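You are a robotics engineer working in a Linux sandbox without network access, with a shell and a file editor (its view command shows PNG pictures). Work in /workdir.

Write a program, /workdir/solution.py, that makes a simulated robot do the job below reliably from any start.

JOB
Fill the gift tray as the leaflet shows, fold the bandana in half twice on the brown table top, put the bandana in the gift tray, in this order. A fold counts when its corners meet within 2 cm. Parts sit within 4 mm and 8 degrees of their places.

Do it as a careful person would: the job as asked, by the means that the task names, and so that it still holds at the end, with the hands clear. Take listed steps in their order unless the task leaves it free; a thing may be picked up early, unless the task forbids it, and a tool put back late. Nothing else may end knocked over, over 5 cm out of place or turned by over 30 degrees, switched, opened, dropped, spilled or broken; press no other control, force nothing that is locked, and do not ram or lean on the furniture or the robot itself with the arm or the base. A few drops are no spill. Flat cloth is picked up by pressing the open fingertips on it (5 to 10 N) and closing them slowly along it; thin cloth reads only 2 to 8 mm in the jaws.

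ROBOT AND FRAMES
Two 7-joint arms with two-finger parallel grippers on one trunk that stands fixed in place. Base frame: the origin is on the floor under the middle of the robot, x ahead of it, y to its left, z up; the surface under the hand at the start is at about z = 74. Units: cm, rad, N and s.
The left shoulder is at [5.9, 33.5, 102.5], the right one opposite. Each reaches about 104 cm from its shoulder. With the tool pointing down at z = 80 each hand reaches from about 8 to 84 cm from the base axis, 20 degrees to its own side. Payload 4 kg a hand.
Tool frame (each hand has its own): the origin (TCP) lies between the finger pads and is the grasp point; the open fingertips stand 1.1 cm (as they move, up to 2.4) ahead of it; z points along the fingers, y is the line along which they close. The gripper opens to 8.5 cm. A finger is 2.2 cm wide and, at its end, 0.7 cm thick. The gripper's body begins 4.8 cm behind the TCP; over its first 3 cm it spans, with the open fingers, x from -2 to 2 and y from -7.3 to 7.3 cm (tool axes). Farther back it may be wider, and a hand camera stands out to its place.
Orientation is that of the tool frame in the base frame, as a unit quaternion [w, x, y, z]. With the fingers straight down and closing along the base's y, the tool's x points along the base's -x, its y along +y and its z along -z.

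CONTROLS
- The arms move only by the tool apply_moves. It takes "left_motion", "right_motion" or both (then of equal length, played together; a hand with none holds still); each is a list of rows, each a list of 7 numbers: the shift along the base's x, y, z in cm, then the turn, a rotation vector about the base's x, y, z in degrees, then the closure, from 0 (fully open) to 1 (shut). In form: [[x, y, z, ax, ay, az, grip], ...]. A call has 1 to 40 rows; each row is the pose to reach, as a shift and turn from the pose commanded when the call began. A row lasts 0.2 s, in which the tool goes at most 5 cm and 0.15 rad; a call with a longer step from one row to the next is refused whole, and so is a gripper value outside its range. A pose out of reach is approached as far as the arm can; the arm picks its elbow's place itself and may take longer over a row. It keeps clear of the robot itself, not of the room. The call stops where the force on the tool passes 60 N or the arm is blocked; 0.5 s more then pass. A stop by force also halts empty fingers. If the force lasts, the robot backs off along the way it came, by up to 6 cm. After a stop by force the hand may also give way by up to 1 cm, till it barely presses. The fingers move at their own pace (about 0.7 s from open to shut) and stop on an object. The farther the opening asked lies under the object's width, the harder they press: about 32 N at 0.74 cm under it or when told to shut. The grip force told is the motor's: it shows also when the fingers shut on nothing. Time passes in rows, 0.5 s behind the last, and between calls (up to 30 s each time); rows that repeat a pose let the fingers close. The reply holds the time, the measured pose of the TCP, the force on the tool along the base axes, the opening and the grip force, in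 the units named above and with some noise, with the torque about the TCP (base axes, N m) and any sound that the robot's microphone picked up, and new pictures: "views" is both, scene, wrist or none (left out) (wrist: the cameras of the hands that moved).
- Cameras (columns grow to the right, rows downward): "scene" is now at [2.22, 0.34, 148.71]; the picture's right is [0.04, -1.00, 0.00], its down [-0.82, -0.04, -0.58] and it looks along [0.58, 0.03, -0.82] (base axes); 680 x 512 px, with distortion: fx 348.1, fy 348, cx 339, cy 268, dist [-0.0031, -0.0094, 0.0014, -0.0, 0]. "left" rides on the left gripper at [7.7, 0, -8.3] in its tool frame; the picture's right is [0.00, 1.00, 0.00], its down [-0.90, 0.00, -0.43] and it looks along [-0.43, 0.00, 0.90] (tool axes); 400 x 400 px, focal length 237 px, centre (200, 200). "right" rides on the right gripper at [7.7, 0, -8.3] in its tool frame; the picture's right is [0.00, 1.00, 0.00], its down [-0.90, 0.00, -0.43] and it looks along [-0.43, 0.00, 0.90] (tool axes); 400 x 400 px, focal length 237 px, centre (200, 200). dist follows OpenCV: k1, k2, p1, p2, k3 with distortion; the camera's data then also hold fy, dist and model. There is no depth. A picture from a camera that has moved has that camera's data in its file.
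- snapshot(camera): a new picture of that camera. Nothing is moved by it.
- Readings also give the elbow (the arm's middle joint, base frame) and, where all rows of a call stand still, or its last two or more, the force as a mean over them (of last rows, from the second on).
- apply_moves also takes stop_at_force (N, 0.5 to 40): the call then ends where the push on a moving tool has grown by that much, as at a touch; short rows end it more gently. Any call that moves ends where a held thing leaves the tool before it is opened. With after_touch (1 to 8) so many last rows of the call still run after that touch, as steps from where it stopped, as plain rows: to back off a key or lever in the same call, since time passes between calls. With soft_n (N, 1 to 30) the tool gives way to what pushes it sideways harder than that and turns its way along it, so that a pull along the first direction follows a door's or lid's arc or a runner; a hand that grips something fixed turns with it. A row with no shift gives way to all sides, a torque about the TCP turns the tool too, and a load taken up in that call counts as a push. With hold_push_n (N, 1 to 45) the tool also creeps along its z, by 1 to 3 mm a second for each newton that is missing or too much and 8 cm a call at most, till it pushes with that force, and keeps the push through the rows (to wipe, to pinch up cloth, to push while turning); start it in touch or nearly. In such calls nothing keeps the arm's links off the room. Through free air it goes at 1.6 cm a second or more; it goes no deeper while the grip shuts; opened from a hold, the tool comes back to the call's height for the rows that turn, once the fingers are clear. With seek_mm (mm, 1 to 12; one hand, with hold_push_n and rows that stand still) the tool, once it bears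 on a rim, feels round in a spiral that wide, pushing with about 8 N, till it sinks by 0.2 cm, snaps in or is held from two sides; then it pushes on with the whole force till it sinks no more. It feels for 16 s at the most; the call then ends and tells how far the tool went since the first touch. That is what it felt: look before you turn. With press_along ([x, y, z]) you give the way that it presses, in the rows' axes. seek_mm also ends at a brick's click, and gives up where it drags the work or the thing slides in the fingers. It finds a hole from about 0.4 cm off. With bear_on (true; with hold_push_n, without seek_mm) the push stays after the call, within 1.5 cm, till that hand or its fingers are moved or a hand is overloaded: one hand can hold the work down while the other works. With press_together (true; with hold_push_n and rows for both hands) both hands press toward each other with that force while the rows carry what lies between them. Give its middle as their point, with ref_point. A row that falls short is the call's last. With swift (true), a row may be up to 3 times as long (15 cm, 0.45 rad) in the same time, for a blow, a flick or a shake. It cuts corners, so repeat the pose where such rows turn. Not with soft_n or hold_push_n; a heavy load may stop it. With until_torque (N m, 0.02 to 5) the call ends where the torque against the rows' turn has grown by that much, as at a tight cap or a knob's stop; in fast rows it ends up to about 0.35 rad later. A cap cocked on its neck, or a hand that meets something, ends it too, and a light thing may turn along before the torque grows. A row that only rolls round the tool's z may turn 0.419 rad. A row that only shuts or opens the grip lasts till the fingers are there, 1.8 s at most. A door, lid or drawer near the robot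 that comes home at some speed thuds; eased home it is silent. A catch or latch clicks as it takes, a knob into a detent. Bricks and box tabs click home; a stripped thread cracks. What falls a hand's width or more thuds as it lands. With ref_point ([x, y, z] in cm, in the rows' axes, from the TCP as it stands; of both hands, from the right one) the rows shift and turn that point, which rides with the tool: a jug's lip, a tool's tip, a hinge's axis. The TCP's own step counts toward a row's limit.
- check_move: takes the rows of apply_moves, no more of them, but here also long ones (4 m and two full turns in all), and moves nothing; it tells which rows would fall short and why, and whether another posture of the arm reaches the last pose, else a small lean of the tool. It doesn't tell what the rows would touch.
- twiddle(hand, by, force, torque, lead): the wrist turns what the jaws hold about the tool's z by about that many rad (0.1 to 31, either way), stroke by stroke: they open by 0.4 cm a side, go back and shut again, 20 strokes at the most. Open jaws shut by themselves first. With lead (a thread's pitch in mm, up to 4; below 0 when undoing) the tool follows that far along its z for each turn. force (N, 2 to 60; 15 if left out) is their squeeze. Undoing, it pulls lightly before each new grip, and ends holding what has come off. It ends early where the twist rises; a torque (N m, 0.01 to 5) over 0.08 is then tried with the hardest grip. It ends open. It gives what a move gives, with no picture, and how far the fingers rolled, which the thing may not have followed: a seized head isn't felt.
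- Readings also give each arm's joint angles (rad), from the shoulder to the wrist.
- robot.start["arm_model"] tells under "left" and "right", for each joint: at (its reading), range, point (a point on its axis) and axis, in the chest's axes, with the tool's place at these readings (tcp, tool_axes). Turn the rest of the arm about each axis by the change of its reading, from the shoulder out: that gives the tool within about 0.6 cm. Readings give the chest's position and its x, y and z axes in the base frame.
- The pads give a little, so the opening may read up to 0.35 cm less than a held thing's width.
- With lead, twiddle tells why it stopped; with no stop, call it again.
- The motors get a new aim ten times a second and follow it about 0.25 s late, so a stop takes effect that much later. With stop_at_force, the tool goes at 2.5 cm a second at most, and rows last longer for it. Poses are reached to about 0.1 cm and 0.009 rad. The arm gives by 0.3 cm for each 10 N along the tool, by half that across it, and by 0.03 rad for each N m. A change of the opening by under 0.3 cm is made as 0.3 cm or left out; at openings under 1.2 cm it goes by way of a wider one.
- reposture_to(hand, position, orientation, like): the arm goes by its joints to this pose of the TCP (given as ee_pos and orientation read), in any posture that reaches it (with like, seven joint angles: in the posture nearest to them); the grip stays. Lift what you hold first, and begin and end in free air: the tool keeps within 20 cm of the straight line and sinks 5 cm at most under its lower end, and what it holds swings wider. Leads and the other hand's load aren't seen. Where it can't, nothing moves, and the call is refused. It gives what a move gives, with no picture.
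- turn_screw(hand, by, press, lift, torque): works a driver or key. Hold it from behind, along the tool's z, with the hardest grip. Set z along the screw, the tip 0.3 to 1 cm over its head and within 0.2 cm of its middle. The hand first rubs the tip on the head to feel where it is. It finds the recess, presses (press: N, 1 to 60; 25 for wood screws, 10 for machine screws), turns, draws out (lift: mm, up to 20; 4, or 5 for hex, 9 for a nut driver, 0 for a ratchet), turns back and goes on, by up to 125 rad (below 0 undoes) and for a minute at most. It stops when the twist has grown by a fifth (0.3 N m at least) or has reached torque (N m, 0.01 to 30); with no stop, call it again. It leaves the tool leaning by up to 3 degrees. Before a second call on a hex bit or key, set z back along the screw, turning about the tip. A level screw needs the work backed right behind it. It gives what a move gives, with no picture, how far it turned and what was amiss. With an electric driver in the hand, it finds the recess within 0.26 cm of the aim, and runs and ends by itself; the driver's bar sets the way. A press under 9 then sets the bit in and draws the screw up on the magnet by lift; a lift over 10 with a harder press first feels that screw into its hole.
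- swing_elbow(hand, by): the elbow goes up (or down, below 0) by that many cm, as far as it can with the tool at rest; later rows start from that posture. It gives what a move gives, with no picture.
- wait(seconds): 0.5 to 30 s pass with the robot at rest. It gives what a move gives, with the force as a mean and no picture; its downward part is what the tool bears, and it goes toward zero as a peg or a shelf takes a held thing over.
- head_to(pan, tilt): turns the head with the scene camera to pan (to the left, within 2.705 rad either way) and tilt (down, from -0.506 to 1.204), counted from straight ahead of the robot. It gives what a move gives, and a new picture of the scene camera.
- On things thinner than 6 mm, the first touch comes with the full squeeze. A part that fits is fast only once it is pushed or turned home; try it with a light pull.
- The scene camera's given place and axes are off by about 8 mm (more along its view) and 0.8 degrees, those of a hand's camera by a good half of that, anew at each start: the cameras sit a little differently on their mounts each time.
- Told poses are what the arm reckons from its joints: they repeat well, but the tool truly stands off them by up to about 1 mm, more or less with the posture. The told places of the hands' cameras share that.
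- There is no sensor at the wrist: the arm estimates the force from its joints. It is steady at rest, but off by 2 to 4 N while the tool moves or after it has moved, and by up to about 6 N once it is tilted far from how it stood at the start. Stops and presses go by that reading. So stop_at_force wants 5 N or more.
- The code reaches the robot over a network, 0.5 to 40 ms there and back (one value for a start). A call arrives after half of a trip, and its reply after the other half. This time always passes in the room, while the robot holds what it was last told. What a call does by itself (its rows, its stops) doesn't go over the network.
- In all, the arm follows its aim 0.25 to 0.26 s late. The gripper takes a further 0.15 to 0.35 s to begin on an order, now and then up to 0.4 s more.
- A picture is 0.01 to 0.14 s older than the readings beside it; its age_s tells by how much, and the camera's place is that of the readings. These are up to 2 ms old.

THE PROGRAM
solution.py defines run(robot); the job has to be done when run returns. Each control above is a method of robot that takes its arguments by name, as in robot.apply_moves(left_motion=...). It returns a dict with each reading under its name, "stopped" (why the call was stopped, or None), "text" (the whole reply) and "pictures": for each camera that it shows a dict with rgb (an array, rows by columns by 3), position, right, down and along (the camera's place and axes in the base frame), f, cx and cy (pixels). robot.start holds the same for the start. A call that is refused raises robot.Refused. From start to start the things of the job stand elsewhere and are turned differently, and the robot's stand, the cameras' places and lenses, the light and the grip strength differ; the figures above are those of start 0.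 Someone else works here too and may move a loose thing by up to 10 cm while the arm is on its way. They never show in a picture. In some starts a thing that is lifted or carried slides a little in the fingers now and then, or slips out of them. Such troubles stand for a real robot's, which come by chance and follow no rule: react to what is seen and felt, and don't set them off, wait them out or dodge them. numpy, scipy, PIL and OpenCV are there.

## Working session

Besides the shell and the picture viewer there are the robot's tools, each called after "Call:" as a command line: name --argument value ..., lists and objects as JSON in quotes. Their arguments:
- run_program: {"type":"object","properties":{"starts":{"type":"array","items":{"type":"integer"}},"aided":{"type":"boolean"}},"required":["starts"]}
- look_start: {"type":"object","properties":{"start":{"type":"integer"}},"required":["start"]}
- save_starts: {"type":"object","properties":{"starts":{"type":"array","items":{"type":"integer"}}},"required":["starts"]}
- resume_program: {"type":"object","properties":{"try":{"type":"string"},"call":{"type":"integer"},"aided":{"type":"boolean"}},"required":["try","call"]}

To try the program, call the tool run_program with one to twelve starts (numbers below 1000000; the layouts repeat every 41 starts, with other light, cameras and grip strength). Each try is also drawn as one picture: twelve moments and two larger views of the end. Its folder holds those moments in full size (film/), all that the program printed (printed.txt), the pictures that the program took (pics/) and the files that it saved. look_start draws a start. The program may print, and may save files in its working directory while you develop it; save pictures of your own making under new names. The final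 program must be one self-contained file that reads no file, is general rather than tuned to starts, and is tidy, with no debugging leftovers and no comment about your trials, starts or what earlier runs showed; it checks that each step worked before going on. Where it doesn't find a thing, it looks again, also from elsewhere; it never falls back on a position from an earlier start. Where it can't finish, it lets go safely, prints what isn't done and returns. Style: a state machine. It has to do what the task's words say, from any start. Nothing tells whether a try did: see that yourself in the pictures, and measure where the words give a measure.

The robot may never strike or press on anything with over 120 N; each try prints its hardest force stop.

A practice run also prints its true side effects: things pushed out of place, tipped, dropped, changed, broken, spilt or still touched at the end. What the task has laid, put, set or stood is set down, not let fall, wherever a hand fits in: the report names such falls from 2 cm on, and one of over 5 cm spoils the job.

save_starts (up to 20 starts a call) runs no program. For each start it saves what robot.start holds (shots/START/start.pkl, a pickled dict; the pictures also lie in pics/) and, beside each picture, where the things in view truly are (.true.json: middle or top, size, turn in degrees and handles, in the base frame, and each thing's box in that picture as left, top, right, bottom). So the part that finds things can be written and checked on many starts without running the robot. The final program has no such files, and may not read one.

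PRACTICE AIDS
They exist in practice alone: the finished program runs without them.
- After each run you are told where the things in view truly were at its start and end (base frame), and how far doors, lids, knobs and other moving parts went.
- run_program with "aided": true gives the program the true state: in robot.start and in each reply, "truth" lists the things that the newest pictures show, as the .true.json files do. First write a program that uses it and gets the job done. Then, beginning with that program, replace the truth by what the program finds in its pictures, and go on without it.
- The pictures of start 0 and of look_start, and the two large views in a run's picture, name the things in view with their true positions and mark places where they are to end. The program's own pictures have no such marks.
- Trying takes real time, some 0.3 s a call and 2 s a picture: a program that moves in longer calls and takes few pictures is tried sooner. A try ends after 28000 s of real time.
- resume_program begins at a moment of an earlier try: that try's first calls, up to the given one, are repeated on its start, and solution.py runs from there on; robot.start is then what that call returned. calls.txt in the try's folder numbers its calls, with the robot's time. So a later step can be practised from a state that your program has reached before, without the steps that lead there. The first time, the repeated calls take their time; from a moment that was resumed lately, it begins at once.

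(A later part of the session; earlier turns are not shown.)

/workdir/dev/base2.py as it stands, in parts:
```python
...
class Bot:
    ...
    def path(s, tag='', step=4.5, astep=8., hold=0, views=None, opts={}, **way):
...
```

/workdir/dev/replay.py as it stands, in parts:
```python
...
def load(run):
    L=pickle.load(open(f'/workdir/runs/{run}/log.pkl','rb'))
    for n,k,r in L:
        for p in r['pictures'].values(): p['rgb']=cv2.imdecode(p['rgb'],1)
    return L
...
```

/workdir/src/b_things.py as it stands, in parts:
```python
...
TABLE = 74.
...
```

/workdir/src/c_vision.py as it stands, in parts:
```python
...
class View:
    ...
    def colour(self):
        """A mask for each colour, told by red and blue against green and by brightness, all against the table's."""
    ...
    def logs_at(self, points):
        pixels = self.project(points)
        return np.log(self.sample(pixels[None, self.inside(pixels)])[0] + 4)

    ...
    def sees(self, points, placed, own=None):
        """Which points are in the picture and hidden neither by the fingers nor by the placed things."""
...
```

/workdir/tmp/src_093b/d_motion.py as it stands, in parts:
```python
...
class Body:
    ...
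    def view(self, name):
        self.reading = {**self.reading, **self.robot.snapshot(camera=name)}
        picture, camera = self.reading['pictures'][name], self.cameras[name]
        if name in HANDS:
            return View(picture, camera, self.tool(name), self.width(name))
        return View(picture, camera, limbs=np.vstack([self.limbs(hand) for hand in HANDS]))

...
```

```bash
cd /workdir; cat src/e_scene.py; cat tmp/t6.py; cat dev/off.py; cat dev/rep.sh
```

```text
# ---------------------------------------------------------------- knowing where things are

CRUISE = 89.                                        # the TCP's height on its way over the table
PARTS = ('divider', 'insert', 'yellow', 'green', 'blue', 'pink', 'pot', 'gold ring', 'silver ring')


def hand_points(opening):
    """Points on the fingers, and on the rest of the hand with its camera, in the tool frame."""
    fingers = []
    for back in (0, .6, 1.3, 2, 2.8, 3.6, 4.4, 5.2, 6, 7):
        thick, half = np.interp(back, (0, 3.6, 4.6, 6), (.75, 1.45, 2.6, 3.1)), np.interp(back, (3.2, 4.2), (1.1, 1.9))
        fingers += [(x * half, side * (opening / 2 + y * thick), tip_reach(opening) - back)
                    for x in (-1, 0, 1) for y in (0, .5, 1) for side in (-1, 1)]
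    palm = list(itertools.product((-2, 0, 2), (-2, 0, 2), (-4.8,))) + list(itertools.product((-4, 0, 4), (-6.5, -3, 0, 3, 6.5), (-8,)))
    camera = list(itertools.product((5.8, 7.7, 9.7), (-1.8, 0, 1.8), (-7.5, -11)))
    wrist = [(7.5 * x, 5 * y, z) for x, y, _ in map(towards, range(0, 360, 30)) for z in (-13, -18, -24)]
    return np.array(fingers), np.array(palm + camera + wrist, float)


def in_reach_of_view(spots):
    return (np.abs(spots[:, 0] - 70) < 45) & (np.abs(spots[:, 1] + 8) < 78)


class Scene:
    """Where the things are, and the looks and ways by which the hands find them."""

    def __init__(self, body):
        self.body, self.things = body, make_things()
        self.placed, self.hosts = {}, {}            # each thing's pose, and for a seated part what it sits in
        self.last_seen = {}
        self.tray, self.insert, self.leaflet = (self.things[name] for name in ('tray', 'insert', 'leaflet'))

    def others(self, *things):
        return {thing: pose for thing, pose in self.placed.items() if thing not in things}

    def put(self, thing, pose):
        """Notes a thing's new pose; what sits in it goes along."""
        if thing in self.placed:
            change = pose @ self.placed[thing].inv
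            for rider in [rider for rider, host in self.hosts.items() if host is thing]:
                self.put(rider, change @ self.placed[rider])
        self.placed[thing] = pose

    def riders(self, thing):
        direct = [rider for rider, host in self.hosts.items() if host is thing]
        return direct + [further for rider in direct for further in self.riders(rider)]

    def clearance(self, points, *ignored):
        """The least distance from the points to any thing but the ignored ones, up to 3 cm."""
        least, middle = 3., points.mean(0)
        extent = norm((points - middle)[:, :2], axis=1).max()
        for thing, pose in self.others(*ignored).items():
            if thing is self.leaflet or norm((pose.p - middle)[:2]) < extent + thing.radius + 5:
                least = min(least, thing.distance(points, pose).min())
        return least

    def floor(self, spots):
        """The height of what a thing would rest on at these places: the tray's floor or the table."""
        if self.tray not in self.placed:
            return TABLE
        local = self.placed[self.tray].inv(np.c_[spots[:, :2], np.zeros(len(spots))])
        return TABLE + TRAY_WALL * (np.abs(local[:, :2]) < np.divide(TRAY_SIZE, 2)).all(1)

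    def on_table(self, points):
        """Whether the points lie over the stretch of table that the things first took up."""
        return ((points[:, :2] > self.table[0]) & (points[:, :2] < self.table[1])).all()

    def on_bare_table(self, points):
        return self.on_table(points) and all(cv2.pointPolygonTest(self.cloth_outline, p, True) < -3 for p in points[:, :2].astype(float).tolist())

    # ---- ways

    def off_the_leaflet(self, stance):
        """The stance, drawn back from the leaflet far enough for the hand to turn there."""
        if self.leaflet not in self.placed:
            return stance
        pose = self.placed[self.leaflet]
        offset, back = stance.p - pose.p, level(pose.R[:, 2])
        near = offset @ back + 13 - .45 * (stance.p[2] - 8 - TABLE)
        return stance.but(by=-back * near) if near > 0 and abs(offset @ pose.R[:, 0]) < 36 else stance

    def way(self, start, goal, cruise=CRUISE):
        """Up, across and down from one stance to another."""
        low, high = (stance.but(z=max(stance.p[2], cruise)) for stance in (start, goal))
        way = [low, self.off_the_leaflet(low), self.off_the_leaflet(high).but(opening=goal.opening), high, goal]
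        return [b for a, b in zip([start] + way, way) if norm(a.p - b.p) + abs(a.yaw - b.yaw) > .05] or [goal]

    def travel(self, hand, goal, cruise=CRUISE, rest=1):
        self.body.move(hand, *self.way(self.body.stance(hand), goal, cruise), rest=rest)

    def park(self, *hands):
        """Takes hands out to their sides, clear of the things and of the head's view."""
        for hand in hands:
            now, p = self.body.stance(hand), vec(26, 68 if hand == 'left' else -68, 100)
            clear = self.off_the_leaflet(now.but(z=94)).but(z=max(now.p[2], 94))
            if norm(clear.p - now.p) > 2:
                self.body.go({hand: self.way(now, clear)})
            self.body.reposture(hand, Stance(p, self.body.arms[hand].bearing(p) + 180))

    def unwind(self):
        """Sets the right arm straight if its wrist has come to bend over backward."""
        if self.body.joints('right')[5] < -.2 and not self.body.holds('right'):
            self.park('right')

    def look(self, point, height, yaw=None, hand='right'):
        """A picture from over a point, with the wrist turned as near to yaw (from the arm's bearing) as it can be."""
        self.unwind()
        arm, now = self.body.arms[hand], self.body.stance(hand)
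        bearing, outward = arm.bearing(point), level(point - arm.shoulder)
        yaw = np.clip(now.yaw - bearing, 50, 310) if yaw is None else yaw
        for lean, spin in sorted(itertools.product((0, 10, 20, 30, 40, 50, -15), (0, 30, -30, 70, -70, 120, -120)),
                                 key=lambda choice: 2.5 * abs(choice[0]) + abs(choice[1])):
            stance = Stance(point, bearing + yaw + spin, outward * lean, now.opening)
            stance = stance.but(by=-stance.tool.R[:, 2] * height)
            if (ARM_SPAN[0] < arm.span(stance.tool) < ARM_SPAN[1]
                    and self.clearance(stance.tool(np.vstack(hand_points(now.opening)))) > 2
                    and self.body.can_go(hand, self.way(now, stance))):
                self.travel(hand, stance)
                return self.body.view(hand)
        raise Trouble('there is no place to look from')

    # ---- finding

    def settle(self, views, thing, pose):
        """A resting thing's pose refined on the edges in the pictures, how many of them agree, and their share."""
        def refined(start):
            placed = {**self.placed, thing: start}
            placed.update({rider: start @ self.placed[thing].inv @ self.placed[rider] for rider in self.riders(thing)})
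            agreeing, share = fit(views, placed, {thing: (start, ON_THE_TABLE)})[thing]
            return placed[thing], agreeing, share

        best = refined(pose)
        for _ in range(2):
            if not .3 < best[2] < .9:
                break
            shifts = [best[0].R @ towards(angle) * thing.grain / 2 for angle in range(0, 360, 90)]
            other = max((refined(best[0].shifted(at_height(shift, 0))) for shift in shifts), key=lambda result: result[1])
            if other[1] < 1.1 * best[1]:
                break
            best = other
        return best

    def find(self, thing, views, near=None, within=14., lying=False):
        """Searches the pictures for a thing, and keeps its pose if it shows well enough."""
        finder, refuted = Finder(thing, views, self.others(thing, *self.riders(thing), *[self.tray] * lying)), []

        def allowed(spots):
            chosen = in_reach_of_view(spots) if near is None else norm((spots - near)[:, :2], axis=1) < within
            return np.all([chosen] + [norm((spots - spot)[:, :2], axis=1) > thing.radius for spot in refuted], 0)

        for _ in range(3):
            found = finder.search(allowed, self.floor if thing is not self.tray else lambda spots: TABLE, thing.rests if lying else None)
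            if found is None:
                break
            _, coloured, pose = found
            flips = sorted([pose, pose @ frame(yaw=180)], key=lambda flip: -flip.R[:, 0] @ self.placed.get(thing, pose).R[:, 0])
            flips = flips if thing is self.insert else flips[:1]
            pose, agreeing, share = max((self.settle(views, thing, p) for p in flips), key=lambda result: result[1])
            print('  found', thing.name, round(found[0]), round(found[1], 2), agreeing, round(share, 2), pose.p, round(heading(pose.R[:, 0]), 1))  #D
            needed = (.65 if thing is self.tray else .78) if views[0].camera.calibrated else .42 + .15 * len(refuted)
            if coloured > .35 and share > needed and agreeing >= 12:
                self.put(thing, pose)
                return True
            refuted.append(pose.p)
        return False

    def confirm(self, thing, view, strict=False):
        """Whether the picture shows a thing about where it is thought to be; if so, its pose is refined."""
        pose, agreeing, share = self.settle([view], thing, self.placed[thing])
        print('  confirm', thing.name, agreeing, round(share, 2), pose.p - self.placed[thing].p)  #D
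        if strict or norm(pose.p - self.placed[thing].p) > .6:
            if agreeing < 40 or share < .8:
                return False
        elif agreeing < 15 or share < (.55 if thing is self.tray else .68):
            return False
        self.put(thing, pose)
        return True

    def update(self, view, wanted=None):
        """Checks the wanted part and the loose ones in plain view; one that has been moved is sought, or else forgotten."""
        for thing in [self.things[name] for name in PARTS]:
            if thing in self.placed and thing not in self.hosts:
                points = self.placed[thing](thing.points)
                plain = norm(points.mean(0) - view.eye.p) < 32 and view.sees(points, self.others(thing)).mean() > .7
                if (plain or thing is wanted) and not self.confirm(thing, view):
                    if not self.find(thing, [view], self.placed[thing].p):
                        print('! lost', thing.name)  #D
                        self.forget(thing, self.placed[thing].p)

    def locate(self, thing):
        """Looks for a part from place after place: first where it was, then all over the table."""
        near, edge = self.last_seen.get(thing), self.table[0, 0]
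        places = [(vec(edge + 10 + 20 * row, 15 - 24 * k, TABLE), 26, 100 + 160 * ((row + k) % 2)) for row in (0, 1) for k in range(4)]
        places.sort(key=lambda place: norm(place[0] - (self.home if near is None else near)))
        views = []
        for point, height, yaw in ([] if near is None else [(near, 17, None), (near, 24, 130)]) + places:
            views.append(self.look(at_height(point, TABLE), height, yaw))
            if self.find(thing, views[-2:], lying=near is not None):
                return
        raise Trouble(f'the {thing.name} is nowhere to be seen')

    def track_tray(self):
        """Makes sure of the tray's place, and seeks it if it has been moved. Gives the picture that showed it."""
        for height, yaw in ((24, None), (30, 120), (30, 240)):
            view = self.look(self.placed[self.tray].p, height, yaw)
            if self.confirm(self.tray, view) or self.find(self.tray, [view], self.placed[self.tray].p):
                return view
        raise Trouble('the tray is not to be seen')

    def forget(self, thing, near):
        """Notes that a part is not where it should be, and about where to seek it."""
        self.placed.pop(thing, None)
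        self.hosts.pop(thing, None)
        self.last_seen[thing] = near

    def overview(self):
        """Finds the large things from the head, with both hands out of the way."""
        self.park(*HANDS)
        large = [self.things[name] for name in ('insert', 'divider', 'tray')]
        for pan, tilt in ((-.1, .95), (-.45, .85), (.25, 1.05)):
            self.body.robot.head_to(pan=pan, tilt=tilt)
            view = self.body.view('scene')
            if all([thing in self.placed or self.find(thing, [view]) for thing in large]):
                leaflet = find_leaflet(view, self.placed)
                if leaflet:
                    self.placed[self.leaflet] = leaflet
                    return view
        raise Trouble('not found: ' + ', '.join(thing.name for thing in large + [self.leaflet] if thing not in self.placed))

    def calibrate(self, views, things):
        """Finds the error of a camera's mount from its pictures of large things."""
        camera, matches = views[0].camera, []
        rough = dict(self.placed)
        for view, thing in itertools.product(views, things):
            kept = self.placed[thing]
            if view.sees(kept(thing.points), {}).mean() > .75 and self.find(thing, [view], kept.p, 4):
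                if angle_between(self.placed[thing].R[:, 0], rough[thing].R[:, 0]) < 8:
                    matches.append(Match(view, thing, self.placed, 1))
                else:
                    self.placed[thing] = kept
        priors = {thing: (self.placed[thing], ON_THE_TABLE) for thing in things}
        for sigma in (40, 10, 3):
            solve(matches, self.placed, priors, sigma, camera)
        camera.calibrated = True
        for thing in things:
            fit(views, self.placed, priors, camera, (3, 2))
            self.placed[thing] = self.settle(views, thing, self.placed[thing])[0]
        return fit(views, self.placed, priors, camera, (3, 2, 1.4, 1, 1))

    def survey(self, attempt):
        """Finds all things to a fraction of a millimetre, and the error of the right hand's camera with them."""
        self.placed, self.body.cameras['right'] = {}, Camera()
        overview = self.overview()
        middle, tray = self.placed[self.insert].p, self.placed[self.tray].p
        self.home = middle
        looks = (tray, 27, 170), (middle + (-3, -3, 0), 28, 80), (middle, 14, 110), (middle, 14, 250), (middle + (-3, 8, 0), 28, 280)
        views = [self.look(point, height, yaw + 25 * attempt * (-1) ** attempt) for point, height, yaw in looks]
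        views[0].take_colours_from(self.placed[self.tray])
        result = self.calibrate(views, [self.insert, self.tray, self.things['divider']])
        print('mount', views[0].camera.mount, [(t.name, r) for t, r in result.items()])  #D
        if min(share for _, share in result.values()) < .55:
            raise Trouble('the pictures do not agree with one another')
        ribs = rib_signs(views, self.placed, self.tray)
        print('ribs', ribs)  #D
        if ribs < 1:
            self.placed[self.tray] = self.placed[self.tray].turned((0, 0, 180))
        for name in ('green', 'blue', 'pink', 'yellow', 'pot', 'gold ring', 'silver ring'):
            self.find(self.things[name], views)
        known = [thing for thing in self.placed if thing is not self.leaflet]
        fit(views, self.placed, {thing: (self.placed[thing], ON_THE_TABLE) for thing in known}, views[0].camera, (2, 1.4, 1))
        print('mount', views[0].camera.mount)  #D
        self.map_table(overview)

    def map_table(self, overview):
        _, labels, blobs, _ = cv2.connectedComponentsWithStats(overview.cloth().astype(np.uint8))
        rows, columns = np.nonzero(labels == 1 + blobs[1:, cv2.CC_STAT_AREA].argmax())
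        cloth = overview.ground(np.c_[columns, rows], TABLE)
        taken = np.vstack([cloth] + [pose(thing.points) for thing, pose in self.placed.items()])
        self.cloth_middle, self.cloth_outline = cloth.mean(0), cv2.convexHull(cloth[:, :2].astype(np.float32))
        self.table = np.array([taken.min(0), taken.max(0)])[:, :2]
        grid = np.array(list(itertools.product(range(25, 90, 3), range(-80, 30, 3), [TABLE])))
        self.table_spots = np.array([spot for spot in grid if self.on_bare_table(spot[None])])
import sys; sys.path.insert(0,'/workdir/dev')
from off import *
def view(L,i,st):
    r=L[i][2]; h=L[i][1]['camera']; j=max(k for k in range(i+1) if h+'_ee_pos' in L[k][2]); q=L[j][2]; w,x,y,z=q[h+'_orientation']
    c=Camera(); c.mount,c.calibrated,c.brown=st['cams'][h]
    return View(r['pictures'][h],c,Frame(q[h+'_ee_pos'],Rotation.from_quat([x,y,z,w]).as_matrix()),q[h+'_gripper_width'])
def tru(L,i,n): return [t for t in L[i][2]['truth'] if NM.get(t['name'])==n and 'centre' in t][0]
def overlay(v,placed,things,k=3):
    im=cv2.resize(np.clip(v.rgb,0,255).astype(np.uint8)[:,:,::-1],None,fx=k,fy=k,interpolation=cv2.INTER_CUBIC).copy()
    for t in things:
        m=Match(v,t,placed,1)
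        if m.count:
            for p,q,w in zip(v.project(placed[t](m.points)),m.pixels,m.weights):
                cv2.circle(im,tuple(np.round((p+.5)*k-.5).astype(int).tolist()),2,(0,255,0) if w>.2 and norm(p-q)<1.3 else (0,0,255),-1)
    return im
if __name__=='__main__':
    run=sys.argv[1]; L=load(run); S=pickle.load(open(f'/workdir/runs/{run}/states.pkl','rb')); T=make_things(); ims=[]
    for i in map(int,sys.argv[2:]):
        st=S[max(k for k in S if k<=i)]; v=view(L,i,st); t,d=tru(L,i,'tray'),tru(L,i,'divider')
        placed={T['tray']:Frame(*st['placed']['tray']),T['divider']:frame(*d['centre'][:2],d['centre'][2]-1.8,d['yaw'])}
        placed[T['tray']].p[:2]=t['centre'][:2]
        r=fit([v],placed,{T['tray']:(placed[T['tray']],freedom((.3,.3,.05),(.1,.1,2))),T['divider']:(placed[T['divider']],freedom((.2,.2,.04),(.4,.4,1)))})
        print(i,st['cams']['right'][0],list(r.values()),'tray',placed[T['tray']].p,round(heading(placed[T['tray']].R[:,0]),2),t['centre'],t['yaw'],'div',placed[T['divider']].p,round(heading(placed[T['divider']].R[:,0]),2),d['centre'],d['yaw'],d['tilt'])
        ims.append(overlay(v,placed,list(placed),2))
    cv2.imwrite('/workdir/tmp/m.png',np.hstack(ims[:2]))
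# offline harness: solution.py namespace + replay of a run's log
import sys,os; sys.path.insert(0,'/workdir/dev')
from replay import *
os.makedirs('/workdir/tmp/rp',exist_ok=True); os.chdir('/workdir/tmp/rp')
exec(compile(open('/workdir/solution.py').read(),'/workdir/solution.py','exec'),globals())
def begin(run):
    global LOG
    LOG=Logged(Replay(run)); setup(LOG)
# anomalies and probes of runs
for d in /workdir/runs/$1*; do echo "== $(basename $d) $(grep -E '^[0-9]+ ' $d/calls.log | tail -1 | cut -d' ' -f1-4)"; grep '^!' $d/calls.log | grep -vE '^! (sym|crease|draw|pinch at|hang|laid|seen0)' | cut -c3-130; done
```

```bash
cd /workdir; cat src/d_motion.py; cat > tmp/l1.py <<'E'
import sys; sys.path.insert(0,'/workdir/tmp')
from t6 import *
for run in sys.argv[1:]:
    L=load(run); S=pickle.load(open(f'/workdir/runs/{run}/states.pkl','rb'))
    st=S[max(S)]
    print(run,{h:np.round(c[2],2) if c[2] is not None else None for h,c in st['cams'].items()})
    idx=[i for i in range(len(L)) if L[i][0]=='snapshot' and L[i][1].get('camera')=='left']
    print(idx)
    ims=[]
    for i in idx[:1]+idx[-1:]:
        v=view(L,i,st); im=np.clip(v.rgb,0,255).astype(np.uint8)[:,:,::-1]
        ims+= [im, np.dstack([v.colour['teal']*255]*3).astype(np.uint8)]
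        logs=np.log(v.rgb+4)-v.camera.brown
        print(np.median(logs[100:200,100:300].reshape(-1,3),0))
    cv2.imwrite('/workdir/tmp/m.png',np.hstack(ims))
E
python3 tmp/l1.py 111_start41 111_start74 111_start111 111_start99
```

```text
# ---------------------------------------------------------------- moving

HANDS, WIDE_OPEN = ('left', 'right'), 8.5
FINGERS_DOWN = np.diag([-1., 1., -1.])
WRIST_TO_TCP, ARM_SPAN = 30.95, (28., 71.5)        # the span from shoulder to wrist in which the arm works well
RESTING_JOINTS = [-.4, .35, .9, 1.7, -.3, 1.2, .3]


class Trouble(Exception):
    """A step that did not work."""


class Stance:
    """A tool pose as its TCP, its yaw (counted on past a full turn) and the lean of the fingers, with the opening."""

    def __init__(self, p, yaw, lean=(0, 0), opening=WIDE_OPEN):
        self.p, self.yaw, self.lean, self.opening = vec(*p), float(yaw), vec(*lean[:2]), opening

    @classmethod
    def of(cls, tool, near_yaw, opening):
        fingers = tool.R[:, 2]
        lean = level(fingers) * angle_between(fingers, -UP)
        upright = turn(np.cross(lean, UP)).T @ tool.R @ FINGERS_DOWN
        return cls(tool.p, nearest_turn(heading(upright[:, 0]), near_yaw), lean, opening)

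    @classmethod
    def by_tips(cls, tips, yaw, lean, opening):
        stance = cls(tips, yaw, lean, opening)
        return stance.but(by=-stance.tool.R[:, 2] * tip_reach(opening))

    @property
    def tool(self):
        return Frame(self.p, turn((self.lean[1], -self.lean[0], 0)) @ turn((0, 0, self.yaw)) @ FINGERS_DOWN)

    def but(self, by=(0, 0, 0), z=None, opening=None):
        p = self.p + by
        return Stance(p if z is None else at_height(p, z), self.yaw, self.lean, self.opening if opening is None else opening)

    def mix(self, other, t):
        """The stance part of the way to another. A lean that has gone round with the yaw does so on the way: the load stays level."""
        spin, lean, final = other.yaw - self.yaw, complex(*self.lean), complex(*other.lean)
        round_with = min((0, np.radians(spin)), key=lambda angle: abs(final * np.exp(-1j * angle) - lean))
        lean = (lean + (final * np.exp(-1j * round_with) - lean) * t) * np.exp(1j * round_with * t)
        return Stance(self.p + (other.p - self.p) * t, self.yaw + spin * t, (lean.real, lean.imag), self.opening + (other.opening - self.opening) * t)

    def steps_to(self, other, step):
        turning = np.hypot(other.yaw - self.yaw, 1.3 * norm(other.lean - self.lean))
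        return max(1, int(np.ceil(max(norm(other.p - self.p) / step, turning / min(8, 3 + 4 * step)) - 1e-6)))


class Arm:
    """The kinematics of one arm, to try a way in thought before going it."""

    def __init__(self, start, hand):
        model, chest = start['arm_model'][hand], Frame(start['chest position'], np.array(start['chest axes']).T)
        self.zero, self.range = vec(*model['at']), np.array(model['range'])
        self.pivots, self.axes = chest(model['point']), [unit(chest.R @ axis) for axis in model['axis']]
        self.tool = chest @ Frame(model['tcp'], Rotation.from_matrix(np.array(model['tool_axes']).T).as_matrix())
        self.shoulder = vec(5.9, 33.5 if hand == 'left' else -33.5, 102.5)

    def bearing(self, p):
        return heading(p - self.shoulder)

    def span(self, tool):
        return norm(tool.p - WRIST_TO_TCP * tool.R[:, 2] - self.shoulder)

    def stance(self, tool, opening):
        """The stance of this tool pose that keeps the last joint nearest to its middle."""
        return Stance.of(tool, self.bearing(tool.p) + 180, opening)

    def braced(self, stance, push):
        """The stance to ask for so that the arm, which gives up and outward, takes this one under a downward push."""
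        outward = level(stance.p - self.shoulder) * push
        return Stance(stance.p - .024 * outward - .075 * push * UP, stance.yaw, stance.lean - .05 * outward[:2], stance.opening)

    def forward(self, q):
        R, shift, pivots, axes = np.eye(3), np.zeros(3), [], []
        for pivot, axis, angle in zip(self.pivots, self.axes, q - self.zero):
            pivots.append(R @ pivot + shift)
            axes.append(R @ axis)
            R = R @ cv2.Rodrigues(axis * angle)[0]
            shift = pivots[-1] - R @ pivot
        p = R @ self.tool.p + shift
        return p, R @ self.tool.R, np.vstack([np.cross(axes, p - np.array(pivots)).T, 30 * np.array(axes).T])

    def follow(self, q, stances):
        """The joint angles at the end of a way through these stances; None where the arm can't go it."""
        q = vec(*q)
        slack = np.minimum(np.minimum(q - self.range[:, 0], self.range[:, 1] - q) - .03, .08)
        for a, b in zip(stances, stances[1:]):
            n = int(np.ceil(a.steps_to(b, 5) / 2))
            for goal in (a.mix(b, (k + 1) / n).tool for k in range(n)):
                for _ in range(10):
                    p, R, J = self.forward(q)
                    miss = np.r_[goal.p - p, 30 * cv2.Rodrigues(goal.R @ R.T)[0].ravel()]
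                    if norm(miss) < .15:
                        break
                    q += J.T @ np.linalg.solve(J @ J.T + .5 * np.eye(6), miss * min(1, 6 / norm(miss)))
                else:
                    return None
                if (q < self.range[:, 0] + slack).any() or (q > self.range[:, 1] - slack).any():
                    return None
        return q


class Body:
    """The robot: its arms, its cameras and its latest readings."""

    def __init__(self, robot):
        self.robot, self.reading = robot, robot.start
        self.arms = {hand: Arm(robot.start, hand) for hand in HANDS}
        self.cameras = {name: Camera() for name in HANDS + ('scene',)}
        self.asked = {hand: WIDE_OPEN for hand in HANDS}

    def joints(self, hand):
        return self.reading[hand + '_joint angles']

    def width(self, hand):
        return self.reading[hand + '_gripper_width']

    def holds(self, hand):
        return self.reading[hand + '_grasp_force'] > 3 and self.width(hand) > .12

    def tool(self, hand):
        w, x, y, z = self.reading[hand + '_orientation']
        return Frame(self.reading[hand + '_ee_pos'], Rotation.from_quat([x, y, z, w]).as_matrix())

    def stance(self, hand):
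        tool, roll = self.tool(hand), np.degrees(self.joints(hand)[6]) * (1 if hand == 'right' else -1)
        return Stance.of(tool, self.arms[hand].bearing(tool.p) + 180 + roll, self.asked[hand])

    def can_go(self, hand, way):
        return self.arms[hand].follow(self.joints(hand), [self.stance(hand)] + way) is not None

    def view(self, name):
        self.reading = {**self.reading, **self.robot.snapshot(camera=name)}
        picture, camera = self.reading['pictures'][name], self.cameras[name]
        if name in HANDS:
            return View(picture, camera, self.tool(name), self.width(name))
        return View(picture, camera, limbs=np.vstack([self.limbs(hand) for hand in HANDS]))

    def limbs(self, hand):
        """Points along an arm, from the trunk to the hand."""
        shoulder, tool = self.arms[hand].shoulder, self.tool(hand)
        joints = [shoulder * (0, .3, 1), shoulder, self.reading[hand + '_elbow'], tool((0, 0, -WRIST_TO_TCP)), tool((0, 0, -5))]
        return np.vstack([np.linspace(a, b, 12) for a, b in zip(joints, joints[1:])])

    def go(self, ways, step=4.5, rest=0, **options):
        """Takes each hand through its list of stances, all in step. Tells why the move was stopped, or None."""
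        rows, last = {hand: [] for hand in ways}, {hand: self.stance(hand) for hand in ways}
        for goals in zip(*ways.values()):
            n = max(last[hand].steps_to(goal, step) for hand, goal in zip(ways, goals))
            for hand, goal in zip(ways, goals):
                rows[hand] += [last[hand].mix(goal, (k + 1) / n) for k in range(n)]
                last[hand] = goal
        rows = {hand: rows[hand] + [last[hand]] * rest for hand in ways}
        while any(rows.values()):
            now = {hand: self.stance(hand) for hand in ways}
            n = min(sum(1 for _ in itertools.takewhile(lambda s: abs(s.yaw - now[hand].yaw) < 160, rows[hand][:40])) for hand in ways)
            stopped = self.send({hand: rows[hand][:n] for hand in ways}, options)
            if stopped:
                return stopped
            if not options and any(norm(self.tool(hand).p - rows[hand][n - 1].p) > 1.5 for hand in ways):
                return 'the arm fell short'
            rows = {hand: rows[hand][n:] for hand in ways}
        return None

    def motions(self, rows):
        tools = {hand: self.tool(hand) for hand in rows}
        return {hand + '_motion': [[*(s.p - tool.p).tolist(), *turn_of(s.tool.R @ tool.R.T).tolist(),
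                                    float(np.clip(1 - s.opening / WIDE_OPEN, 0, 1))] for s in rows[hand]] for hand, tool in tools.items()}

    def send(self, rows, options):
        self.reading = self.robot.apply_moves(**self.motions(rows), **options)
        self.asked.update({hand: stances[-1].opening for hand, stances in rows.items()})
        return self.reading['stopped']

    def can_go_together(self, ways):
        """Asks the robot whether the arms can go these ways in step without meeting."""
        text = self.robot.check_move(**self.motions(ways))['text']
        print('  check', text[:200])  #D
        return 'every row is in reach' in text

    def move(self, hand, *way, **settings):
        """A move through free air, which has to arrive."""
        stopped = self.go({hand: way}, **settings)
        if stopped:
            raise Trouble(f'the {hand} hand was stopped: {stopped}')

    def reposture(self, hand, stance):
        """Takes an arm by its joints to a stance at its side, which also undoes any winding up of its joints."""
        x, y, z, w = Rotation.from_matrix(stance.tool.R).as_quat().tolist()
        self.reading = self.robot.reposture_to(hand=hand, position=stance.p.tolist(), orientation=[w, x, y, z], like=RESTING_JOINTS)

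    def grip(self, hand, opening):
        return self.go({hand: [self.stance(hand).but(opening=opening)]})
111_start41 {'left': array([5.01, 4.73, 4.48], dtype=float32), 'right': array([4.92, 4.6 , 4.24]), 'scene': array([4.84, 4.53, 4.17], dtype=float32)}
[215, 237]
[-0.19 -0.24 -0.34]
[-0.17 -0.14 -0.11]
111_start74 {'left': array([4.88, 4.54, 4.23], dtype=float32), 'right': array([4.81, 4.49, 4.16]), 'scene': array([4.85, 4.52, 4.16], dtype=float32)}
[187, 204, 226]
[0.04 0.05 0.09]
[0.13 0.24 0.36]
111_start111 {'left': array([4.93, 4.63, 4.26], dtype=float32), 'right': array([4.97, 4.68, 4.32]), 'scene': array([4.99, 4.71, 4.37], dtype=float32)}
[206, 231]
[-0.03 -0.02 -0.01]
[0.09 0.17 0.3 ]
111_start99 {'left': array([3.96, 3.7 , 3.41], dtype=float32), 'right': array([4.96, 4.74, 4.47]), 'scene': array([5.08, 4.72, 4.3 ], dtype=float32)}
[203, 220, 237, 254, 291, 310, 329, 348]
[1.18 1.02 0.85]
[1.27 1.2  1.08]
```

View /workdir/tmp/m.png

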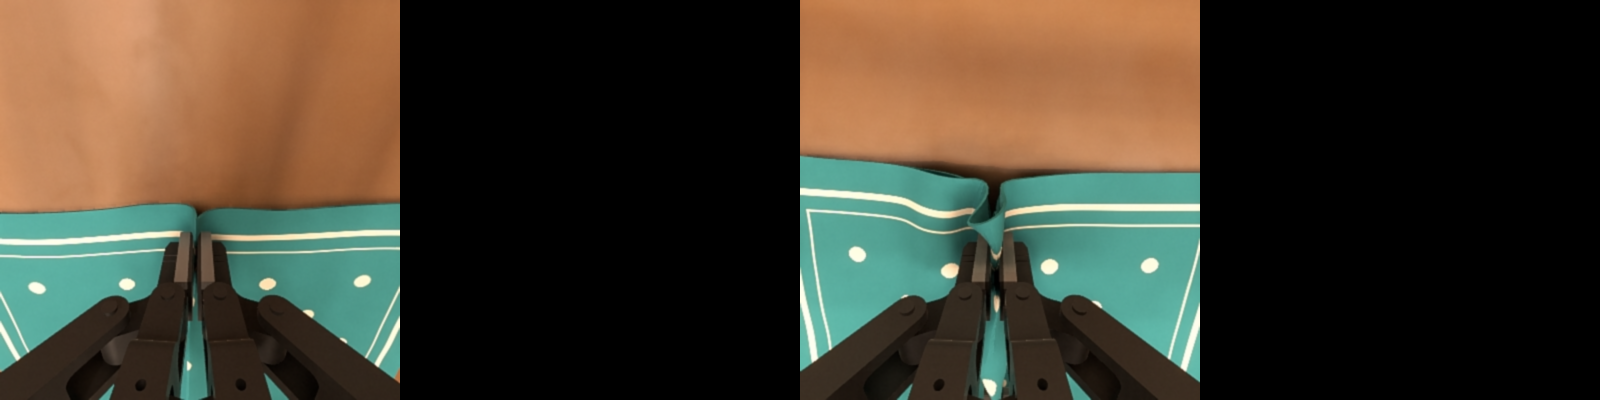

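```bash
cd /workdir; cat > tmp/l2.py <<'E'
import sys,glob; sys.path.insert(0,'/workdir/tmp')
from t6 import *
for d in sorted(glob.glob('/workdir/runs/*')):
    run=d.split('/')[-1]
    if int(run[:3])<60: continue
    try:
        L=load(run); S=pickle.load(open(f'/workdir/runs/{run}/states.pkl','rb'))
    except Exception as e: continue
    if not S: continue
    st=S[max(S)]
    idx=[i for i in range(len(L)) if L[i][0]=='snapshot' and L[i][1].get('camera')=='left']
    if not idx or st['cams']['left'][2] is None: continue
    out=[]
    for i in idx[:1]+idx[-1:]:
      for j in (i,i+1):
        if L[j][0]!='snapshot': continue
        v=view(L,j,st); logs=np.log(v.rgb+4); t=(logs[...,0]-logs[...,1]<-.35)
        teal=np.median(logs[t],0); 
        pts=np.array(list(itertools.product(np.arange(35, 90,.5), np.arange(-65, 45,.5), [TABLE])), float); pts=pts[v.sees(pts,{})]
        f=v.logs_at(pts); f=f[f[:,0]-f[:,1]>.15]; b=np.median(f,0) if len(f) else np.zeros(3)
        rel=teal-v.camera.brown; rel2=teal-b
        out.append('%s r%.2f b%.2f l%.2f|r%.2f b%.2f l%.2f'%(L[j][1]['camera'][0],rel[0]-rel[1],rel[2]-rel[1],rel.mean(),rel2[0]-rel2[1],rel2[2]-rel2[1],rel2.mean()))
    print(run,'  '.join(out))
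E
python3 tmp/l2.py 2>&1 | tail -40; grep -h '^! sym' runs/11*/calls.log | head -60 | awk '{printf "%s ", $5} END {print ""}'
```

```text
numpy/_core/fromnumeric.py:3860: RuntimeWarning: Mean of empty slice.
  return _methods._mean(a, axis=axis, dtype=dtype,
numpy/_core/_methods.py:136: RuntimeWarning: invalid value encountered in divide
  ret = um.true_divide(
088_start6 l r-1.05 b0.28 l0.03|r-1.05 b0.28 l0.03  l r-1.05 b0.28 l0.03|r-1.05 b0.28 l0.03
089_start6 l r-1.06 b0.30 l0.03|r-1.06 b0.30 l0.03  l r-1.06 b0.30 l0.03|r-1.06 b0.30 l0.03
090_start6 l r-1.06 b0.29 l0.04|r-1.07 b0.30 l0.04  l r-1.06 b0.29 l0.04|r-1.07 b0.30 l0.04
091_start6 l r-1.06 b0.30 l0.04|r-1.07 b0.30 l0.04  l r-1.06 b0.30 l0.04|r-1.07 b0.30 l0.04
092_start2 l r-1.08 b0.39 l0.18|r-1.06 b0.33 l0.02  r r-1.07 b0.35 l0.08|r-1.09 b0.35 l0.11  l r-1.09 b0.39 l0.33|r-1.03 b0.31 l0.03  r r-1.05 b0.36 l0.26|r-1.01 b0.31 l-0.06
092_start4 l r-1.10 b0.38 l0.21|r-1.05 b0.28 l0.01  r r-1.10 b0.35 l0.01|r-1.10 b0.31 l0.03  l r-1.10 b0.38 l0.35|r-1.04 b0.31 l0.06  r r-1.09 b0.35 l0.14|r-1.04 b0.31 l-0.05
093_start48 l r-1.10 b0.34 l0.13|r-1.08 b0.32 l0.10  r r-1.11 b0.37 l-0.02|r-1.11 b0.33 l0.10  l r-1.08 b0.34 l0.24|r-1.03 b0.28 l0.02  r r-1.09 b0.37 l0.19|r-1.05 b0.32 l-0.04
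093_start50 l r-1.02 b0.26 l-0.12|r-1.06 b0.32 l0.05  r r-1.10 b0.37 l-0.07|r-1.08 b0.32 l0.05  l r-1.04 b0.26 l-0.10|r-1.08 b0.32 l0.09  r r-1.10 b0.38 l0.03|r-1.06 b0.31 l-0.09
093_start55 l r-1.09 b0.36 l0.15|r-1.06 b0.33 l0.03  r r-1.11 b0.37 l0.12|r-1.10 b0.32 l0.06  l r-1.09 b0.37 l0.29|r-1.05 b0.35 l0.03  r r-1.07 b0.37 l0.19|r-1.00 b0.30 l-0.12
093_start57 l r-1.10 b0.40 l0.18|r-1.08 b0.34 l0.07  r r-1.10 b0.38 l0.16|r-1.09 b0.31 l0.03  l r-1.11 b0.40 l0.27|r-1.05 b0.29 l0.08  r r-1.11 b0.38 l0.23|r-1.11 b0.34 l0.05
093_start62 l r-1.09 b0.34 l0.04|r-1.09 b0.34 l0.05  r r-1.10 b0.37 l0.02|r-1.07 b0.31 l0.00  l r-1.10 b0.35 l0.07|r-1.08 b0.30 l0.07  r r-1.10 b0.37 l0.20|r-1.05 b0.30 l-0.05
099_start55 l r-1.10 b0.36 l0.15|r-1.09 b0.37 l0.00  l rnan bnan lnan|rnan bnan lnan
100_start55 l r-1.07 b0.36 l0.16|r-1.07 b0.38 l0.01  l rnan bnan lnan|rnan bnan lnan
101_start55 l r-1.08 b0.36 l0.16|r-1.07 b0.38 l0.02  l rnan bnan lnan|rnan bnan lnan
110_start103 l r-1.10 b0.37 l0.16|r-1.08 b0.33 l0.05  r r-1.10 b0.37 l0.04|r-1.02 b0.15 l4.70  l r-1.09 b0.37 l0.26|r-1.06 b0.29 l0.03  r r-1.11 b0.37 l0.13|r-1.03 b0.15 l4.79
110_start47 l r-1.02 b0.27 l-0.12|r-1.06 b0.33 l0.05  r r-1.08 b0.37 l0.04|r-1.07 b0.31 l0.07  l r-1.03 b0.28 l0.01|r-1.07 b0.31 l0.07  r r-1.09 b0.37 l0.16|r-1.07 b0.33 l-0.02
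111_start111 l r-1.10 b0.36 l0.10|r-1.09 b0.31 l0.05  r r-1.08 b0.37 l0.02|r-1.07 b0.33 l0.08  l r-1.09 b0.36 l0.17|r-1.04 b0.29 l0.02  r r-1.07 b0.37 l0.04|r-1.05 b0.31 l-0.06
111_start41 l r-1.04 b0.25 l-0.13|r-1.09 b0.33 l0.04  r r-1.09 b0.37 l0.02|r-1.07 b0.32 l0.06  l r-1.04 b0.25 l-0.07|r-1.08 b0.31 l0.06  r r-1.10 b0.37 l0.08|r-1.06 b0.32 l-0.03
111_start74 l r-1.11 b0.38 l0.17|r-1.08 b0.35 l0.04  r r-1.07 b0.38 l0.12|r-1.08 b0.35 l0.07  l r-1.10 b0.38 l0.29|r-1.05 b0.30 l0.04  r r-1.10 b0.38 l0.12|r-1.06 b0.33 l-0.05
111_start99 l r-0.89 b0.19 l1.14|r-1.06 b0.38 l0.11  r r-1.05 b0.30 l0.08|r-1.05 b0.34 l0.08  l r-0.89 b0.19 l1.20|r-1.03 b0.34 l0.05  r r-1.04 b0.31 l0.21|r-0.98 b0.32 l-0.03
0.88 0.99 0.93 1.00 0.94 0.99 0.97 0.99 0.93 0.93 0.97 0.98 0.91 0.98 0.97 1.00 0.88 0.98 0.97 0.97 0.92 0.99 0.00 0.99 0.00 0.98 0.00 0.98 0.00 0.96 0.00 0.67 0.00 0.94 0.00 0.43 0.00 0.99 
```

```bash
cd /workdir; grep -hE '^! (sym|pinch at|undo)' runs/09[2-3]*/calls.log runs/11*/calls.log | cut -c1-150 | head -120; grep -n "def moved" -A22 dev/wrap.py
```

```text
! pinch at 16.3 16.4 -16.6 -16.5 in 1.2 1.4 1.3 1.3 tilt 0.16 w 0.19 0.19
! sym 1.8 0.36 0.95
! sym -1.6 0.08 0.93
! pinch at -16.8 16.6 16.8 -16.7 in 2.8 2.8 2.9 3.0 tilt 0.07 w 0.37 0.31
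! sym -0.4 -1.44 0.97
! sym 0.2 0.00 0.96
! pinch at -10.4 -11.2 -10.4 -11.4 in -0.3 -0.3 -0.2 0.1 tilt -20.07 w 0.59
! pinch at 16.2 16.4 -16.5 -16.6 in 1.2 1.4 1.3 1.4 tilt 0.17 w 0.29 0.24
! sym 1.6 0.12 0.92
! sym -1.6 0.28 0.95
! pinch at -16.7 16.7 16.9 -16.6 in 2.7 2.7 2.8 2.8 tilt 0.01 w 0.4 0.35
! sym -0.6 0.08 0.98
! sym 1.2 0.12 0.95
! pinch at -11.5 -11.3 -10.8 -11.5 in -1.0 -1.0 -1.0 -0.9 tilt -19.97 w 0.64
! pinch at 16.1 16.3 -16.6 -16.7 in 1.1 1.3 1.4 1.3 tilt -0.00 w 0.23 0.23
! sym 1.4 0.44 0.89
! sym -1.4 0.16 0.95
! pinch at -16.6 16.8 16.9 -16.6 in 2.6 2.7 2.8 2.7 tilt -0.21 w 0.35 0.35
! sym -0.6 -0.36 0.97
! sym 0.2 -0.12 0.98
! pinch at -11.4 -11.0 -10.4 -11.2 in -0.2 -0.3 -0.3 -0.2 tilt -19.75 w 0.52
! pinch at 16.3 16.4 -16.6 -16.5 in 1.3 1.3 1.4 1.3 tilt -0.32 w 0.23 0.23
! sym 2.1 0.96 0.97
! sym -1.9 0.12 0.96
! pinch at -16.6 16.8 17.0 -16.6 in 2.6 2.7 2.9 2.8 tilt -0.14 w 0.39 0.37
! sym 0.4 -0.04 0.94
! sym -0.5 -0.04 1.00
! pinch at -11.6 -11.3 -10.9 -11.5 in -1.5 -1.5 -1.5 -1.1 tilt -19.86 w 0.71
! pinch at 16.3 16.3 -16.5 -16.5 in 1.3 1.3 1.2 1.4 tilt 0.33 w 0.22 0.25
! sym 1.8 -0.16 0.90
! sym -1.1 1.44 0.98
! pinch at -16.7 16.7 16.8 -16.7 in 2.6 2.6 2.8 2.7 tilt 0.18 w 0.36 0.32
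! sym 0.6 0.20 0.99
! sym 0.8 0.12 0.99
! pinch at -11.9 -11.6 -10.6 -11.7 in -1.0 -1.8 -1.7 -0.9 tilt -19.14 w 0.4
! pinch at 16.2 16.3 -16.6 -16.6 in 1.3 1.3 1.4 1.3 tilt 0.32 w 0.23 0.29
! sym 2.1 0.00 0.94
! sym -1.4 1.44 0.97
! pinch at -16.7 16.7 16.8 -16.7 in 2.9 2.7 2.8 3.0 tilt -0.28 w 0.39 0.36
! sym -0.2 -0.08 0.93
! sym -0.4 -0.04 1.00
! pinch at -11.6 -11.3 -10.7 -11.4 in -1.2 -1.2 -1.1 -1.2 tilt -20.18 w 0.65
! pinch at 16.3 16.3 -16.6 -16.5 in 1.2 1.3 1.3 1.2 tilt 0.49 w 0.28 0.25
! sym 1.3 0.44 0.94
! sym -1.8 0.08 0.94
! pinch at -16.8 16.6 16.8 -16.8 in 2.9 2.6 2.9 3.1 tilt -0.22 w 0.37 0.37
! sym -0.9 -0.36 0.97
! sym 0.0 0.08 0.98
! pinch at -11.8 -11.5 -10.8 -11.7 in -0.8 -0.8 -0.7 -0.7 tilt -19.75 w 0.65
! pinch at 16.2 16.3 -16.5 -16.5 in 1.3 1.3 1.3 1.2 tilt 0.17 w 0.25 0.28
! sym 1.8 0.28 0.88
! sym -1.6 1.44 0.99
! pinch at -16.7 16.7 16.9 -16.7 in 2.6 2.7 2.9 2.8 tilt -0.10 w 0.37 0.37
! sym -0.4 -0.32 0.93
! sym -0.4 -0.12 1.00
! pinch at -12.0 -11.6 -11.2 -11.9 in -0.6 -0.6 -0.6 -0.6 tilt 0.23 w 0.65
! pinch at 16.4 16.5 -16.5 -16.4 in 1.4 1.4 1.3 1.1 tilt -0.00 w 0.24 0.24
! sym 1.6 -0.36 0.94
! sym -1.6 1.44 0.99
! pinch at -16.6 16.8 17.0 -16.6 in 2.2 2.7 2.9 2.5 tilt -0.22 w 0.68 0.32
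! sym -0.5 0.48 0.97
! sym 0.0 -0.08 0.99
! pinch at -12.1 -12.6 -11.6 -11.8 in -0.1 -0.1 -0.1 -0.1 tilt 0.46 w 0.6
! pinch at 16.6 16.7 -16.3 -16.2 in 1.4 1.4 1.2 1.1 tilt -0.09 w 0.24 0.29
! sym 1.8 0.40 0.93
! sym -1.6 0.00 0.93
! pinch at -16.7 16.7 16.8 -16.7 in 2.6 2.8 2.8 2.7 tilt -0.24 w 0.4 0.32
! sym 1.0 -1.44 0.97
! sym 1.4 0.16 0.98
! pinch at -12.0 -11.7 -11.3 -11.9 in -0.6 -0.5 -0.5 -0.7 tilt 0.00 w 0.61
! pinch at 16.2 16.2 -16.7 -16.6 in 1.2 1.2 1.3 1.3 tilt -0.25 w 0.24 0.24
! sym 1.6 0.00 0.91
! sym -1.8 1.44 0.98
! pinch at -16.6 16.8 16.9 -16.6 in 2.7 2.7 2.8 2.9 tilt -0.12 w 0.36 0.36
! sym -0.6 -1.36 0.97
! sym -0.8 -0.08 1.00
! pinch at -12.4 -12.1 -11.6 -12.3 in -0.3 -0.2 -0.2 -0.3 tilt 0.00 w 0.68
! pinch at 16.4 16.4 -16.5 -16.4 in 1.4 1.4 1.3 1.3 tilt 0.00 w 0.22 0.22
! sym 1.3 0.20 0.88
! sym -1.8 1.32 0.98
! undo [0.22, 0.22]
! pinch at 16.1 16.3 -16.6 -16.4 in 2.6 2.5 2.6 2.6 tilt 0.01 w 0.25 0.25
! sym 1.6 0.20 0.97
! sym -2.2 0.00 0.97
! pinch at -16.8 16.6 16.8 -16.8 in 2.7 2.7 2.9 3.0 tilt 0.18 w 0.36 0.36
! sym -0.6 -1.44 0.92
! sym -0.6 0.00 0.99
! pinch at -12.2 -12.0 -11.6 -12.1 in -0.9 -0.8 -0.7 -0.8 tilt 0.10 w 0.65
! pinch at 16.2 16.4 -16.5 -16.4 in 1.2 1.5 1.3 1.2 tilt -0.01 w 0.19 0.24
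! sym -4.0 -1.44 0.00
! sym -1.4 1.44 0.99
! undo [0.19, 0.24]
! pinch at 16.5 16.4 -16.3 -16.6 in 2.6 2.7 2.5 2.7 tilt 0.24 w 0.24 0.24
! sym -4.0 -1.44 0.00
! sym -2.1 0.12 0.98
! undo [0.24, 0.24]
! pinch at 16.6 16.7 -16.5 -16.5 in 1.5 1.6 1.3 1.4 tilt 0.24 w 0.24 0.24
! sym -4.0 -1.44 0.00
! sym -1.8 1.36 0.98
! undo [0.24, 0.24]
! pinch at 16.6 16.2 -16.0 -16.6 in 2.8 2.5 2.2 2.6 tilt 0.00 w 0.24 0.24
! sym -4.0 -1.44 0.00
! sym -2.2 0.16 0.96
! undo [0.24, 0.24]
! pinch at 16.6 16.7 -16.5 -16.5 in 1.5 1.4 1.4 1.4 tilt -0.08 w 0.24 0.24
! pinch at -16.6 16.8 17.0 -16.6 in 2.9 2.9 3.1 3.1 tilt 0.01 w 0.35 0.32
! sym -2.0 -1.44 0.00
! sym -0.4 -0.16 0.67
! undo [0.35, 0.32]
! pinch at -16.4 17.0 17.0 -16.2 in 2.5 2.8 2.7 2.7 tilt -0.00 w 0.35 0.32
! sym -2.0 -1.44 0.00
! sym -2.0 -0.24 0.94
! undo [0.35, 0.32]
! pinch at -16.7 16.9 16.9 -16.4 in 3.2 3.0 3.0 3.4 tilt 0.00 w 0.4 0.32
! sym -2.0 -1.44 0.00
! sym -2.0 -0.28 0.43
! undo [0.4, 0.32]
! pinch at -16.3 16.9 17.1 -16.0 in 3.2 3.0 3.1 3.3 tilt 0.15 w 0.4 0.32
! sym -2.0 -1.44 0.00
! sym -2.0 0.00 0.99
73:def moved(crease=None):
74-    global BEFORE
75-    if 'truth' not in LOG.start and 'bandana' not in LOG.truth: return
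76-    LOG.snapshot(camera='right'); c=np.array(LOG.truth['bandana']['own_corners'])
77-    if crease is None: BEFORE=c; return
78-    r=[r for _,_,r in LOG.log if 'left_gripper_width' in r][-1]; w,x,y,z=r['right_orientation']; R=Rotation.from_quat([x,y,z,w]).as_matrix(); d=towards(crease.take[3])
79-    a,b=(BEFORE-crease.take[:3])@d,(c-crease.take[:3])@d
80-    print('! pinch at',fm(a),'in',fm(np.abs(a)-np.abs(b)),'tilt %.2f'%np.degrees(R[:,2]@d),'w',*[r[h+'_gripper_width'] for h in crease.hands])
```

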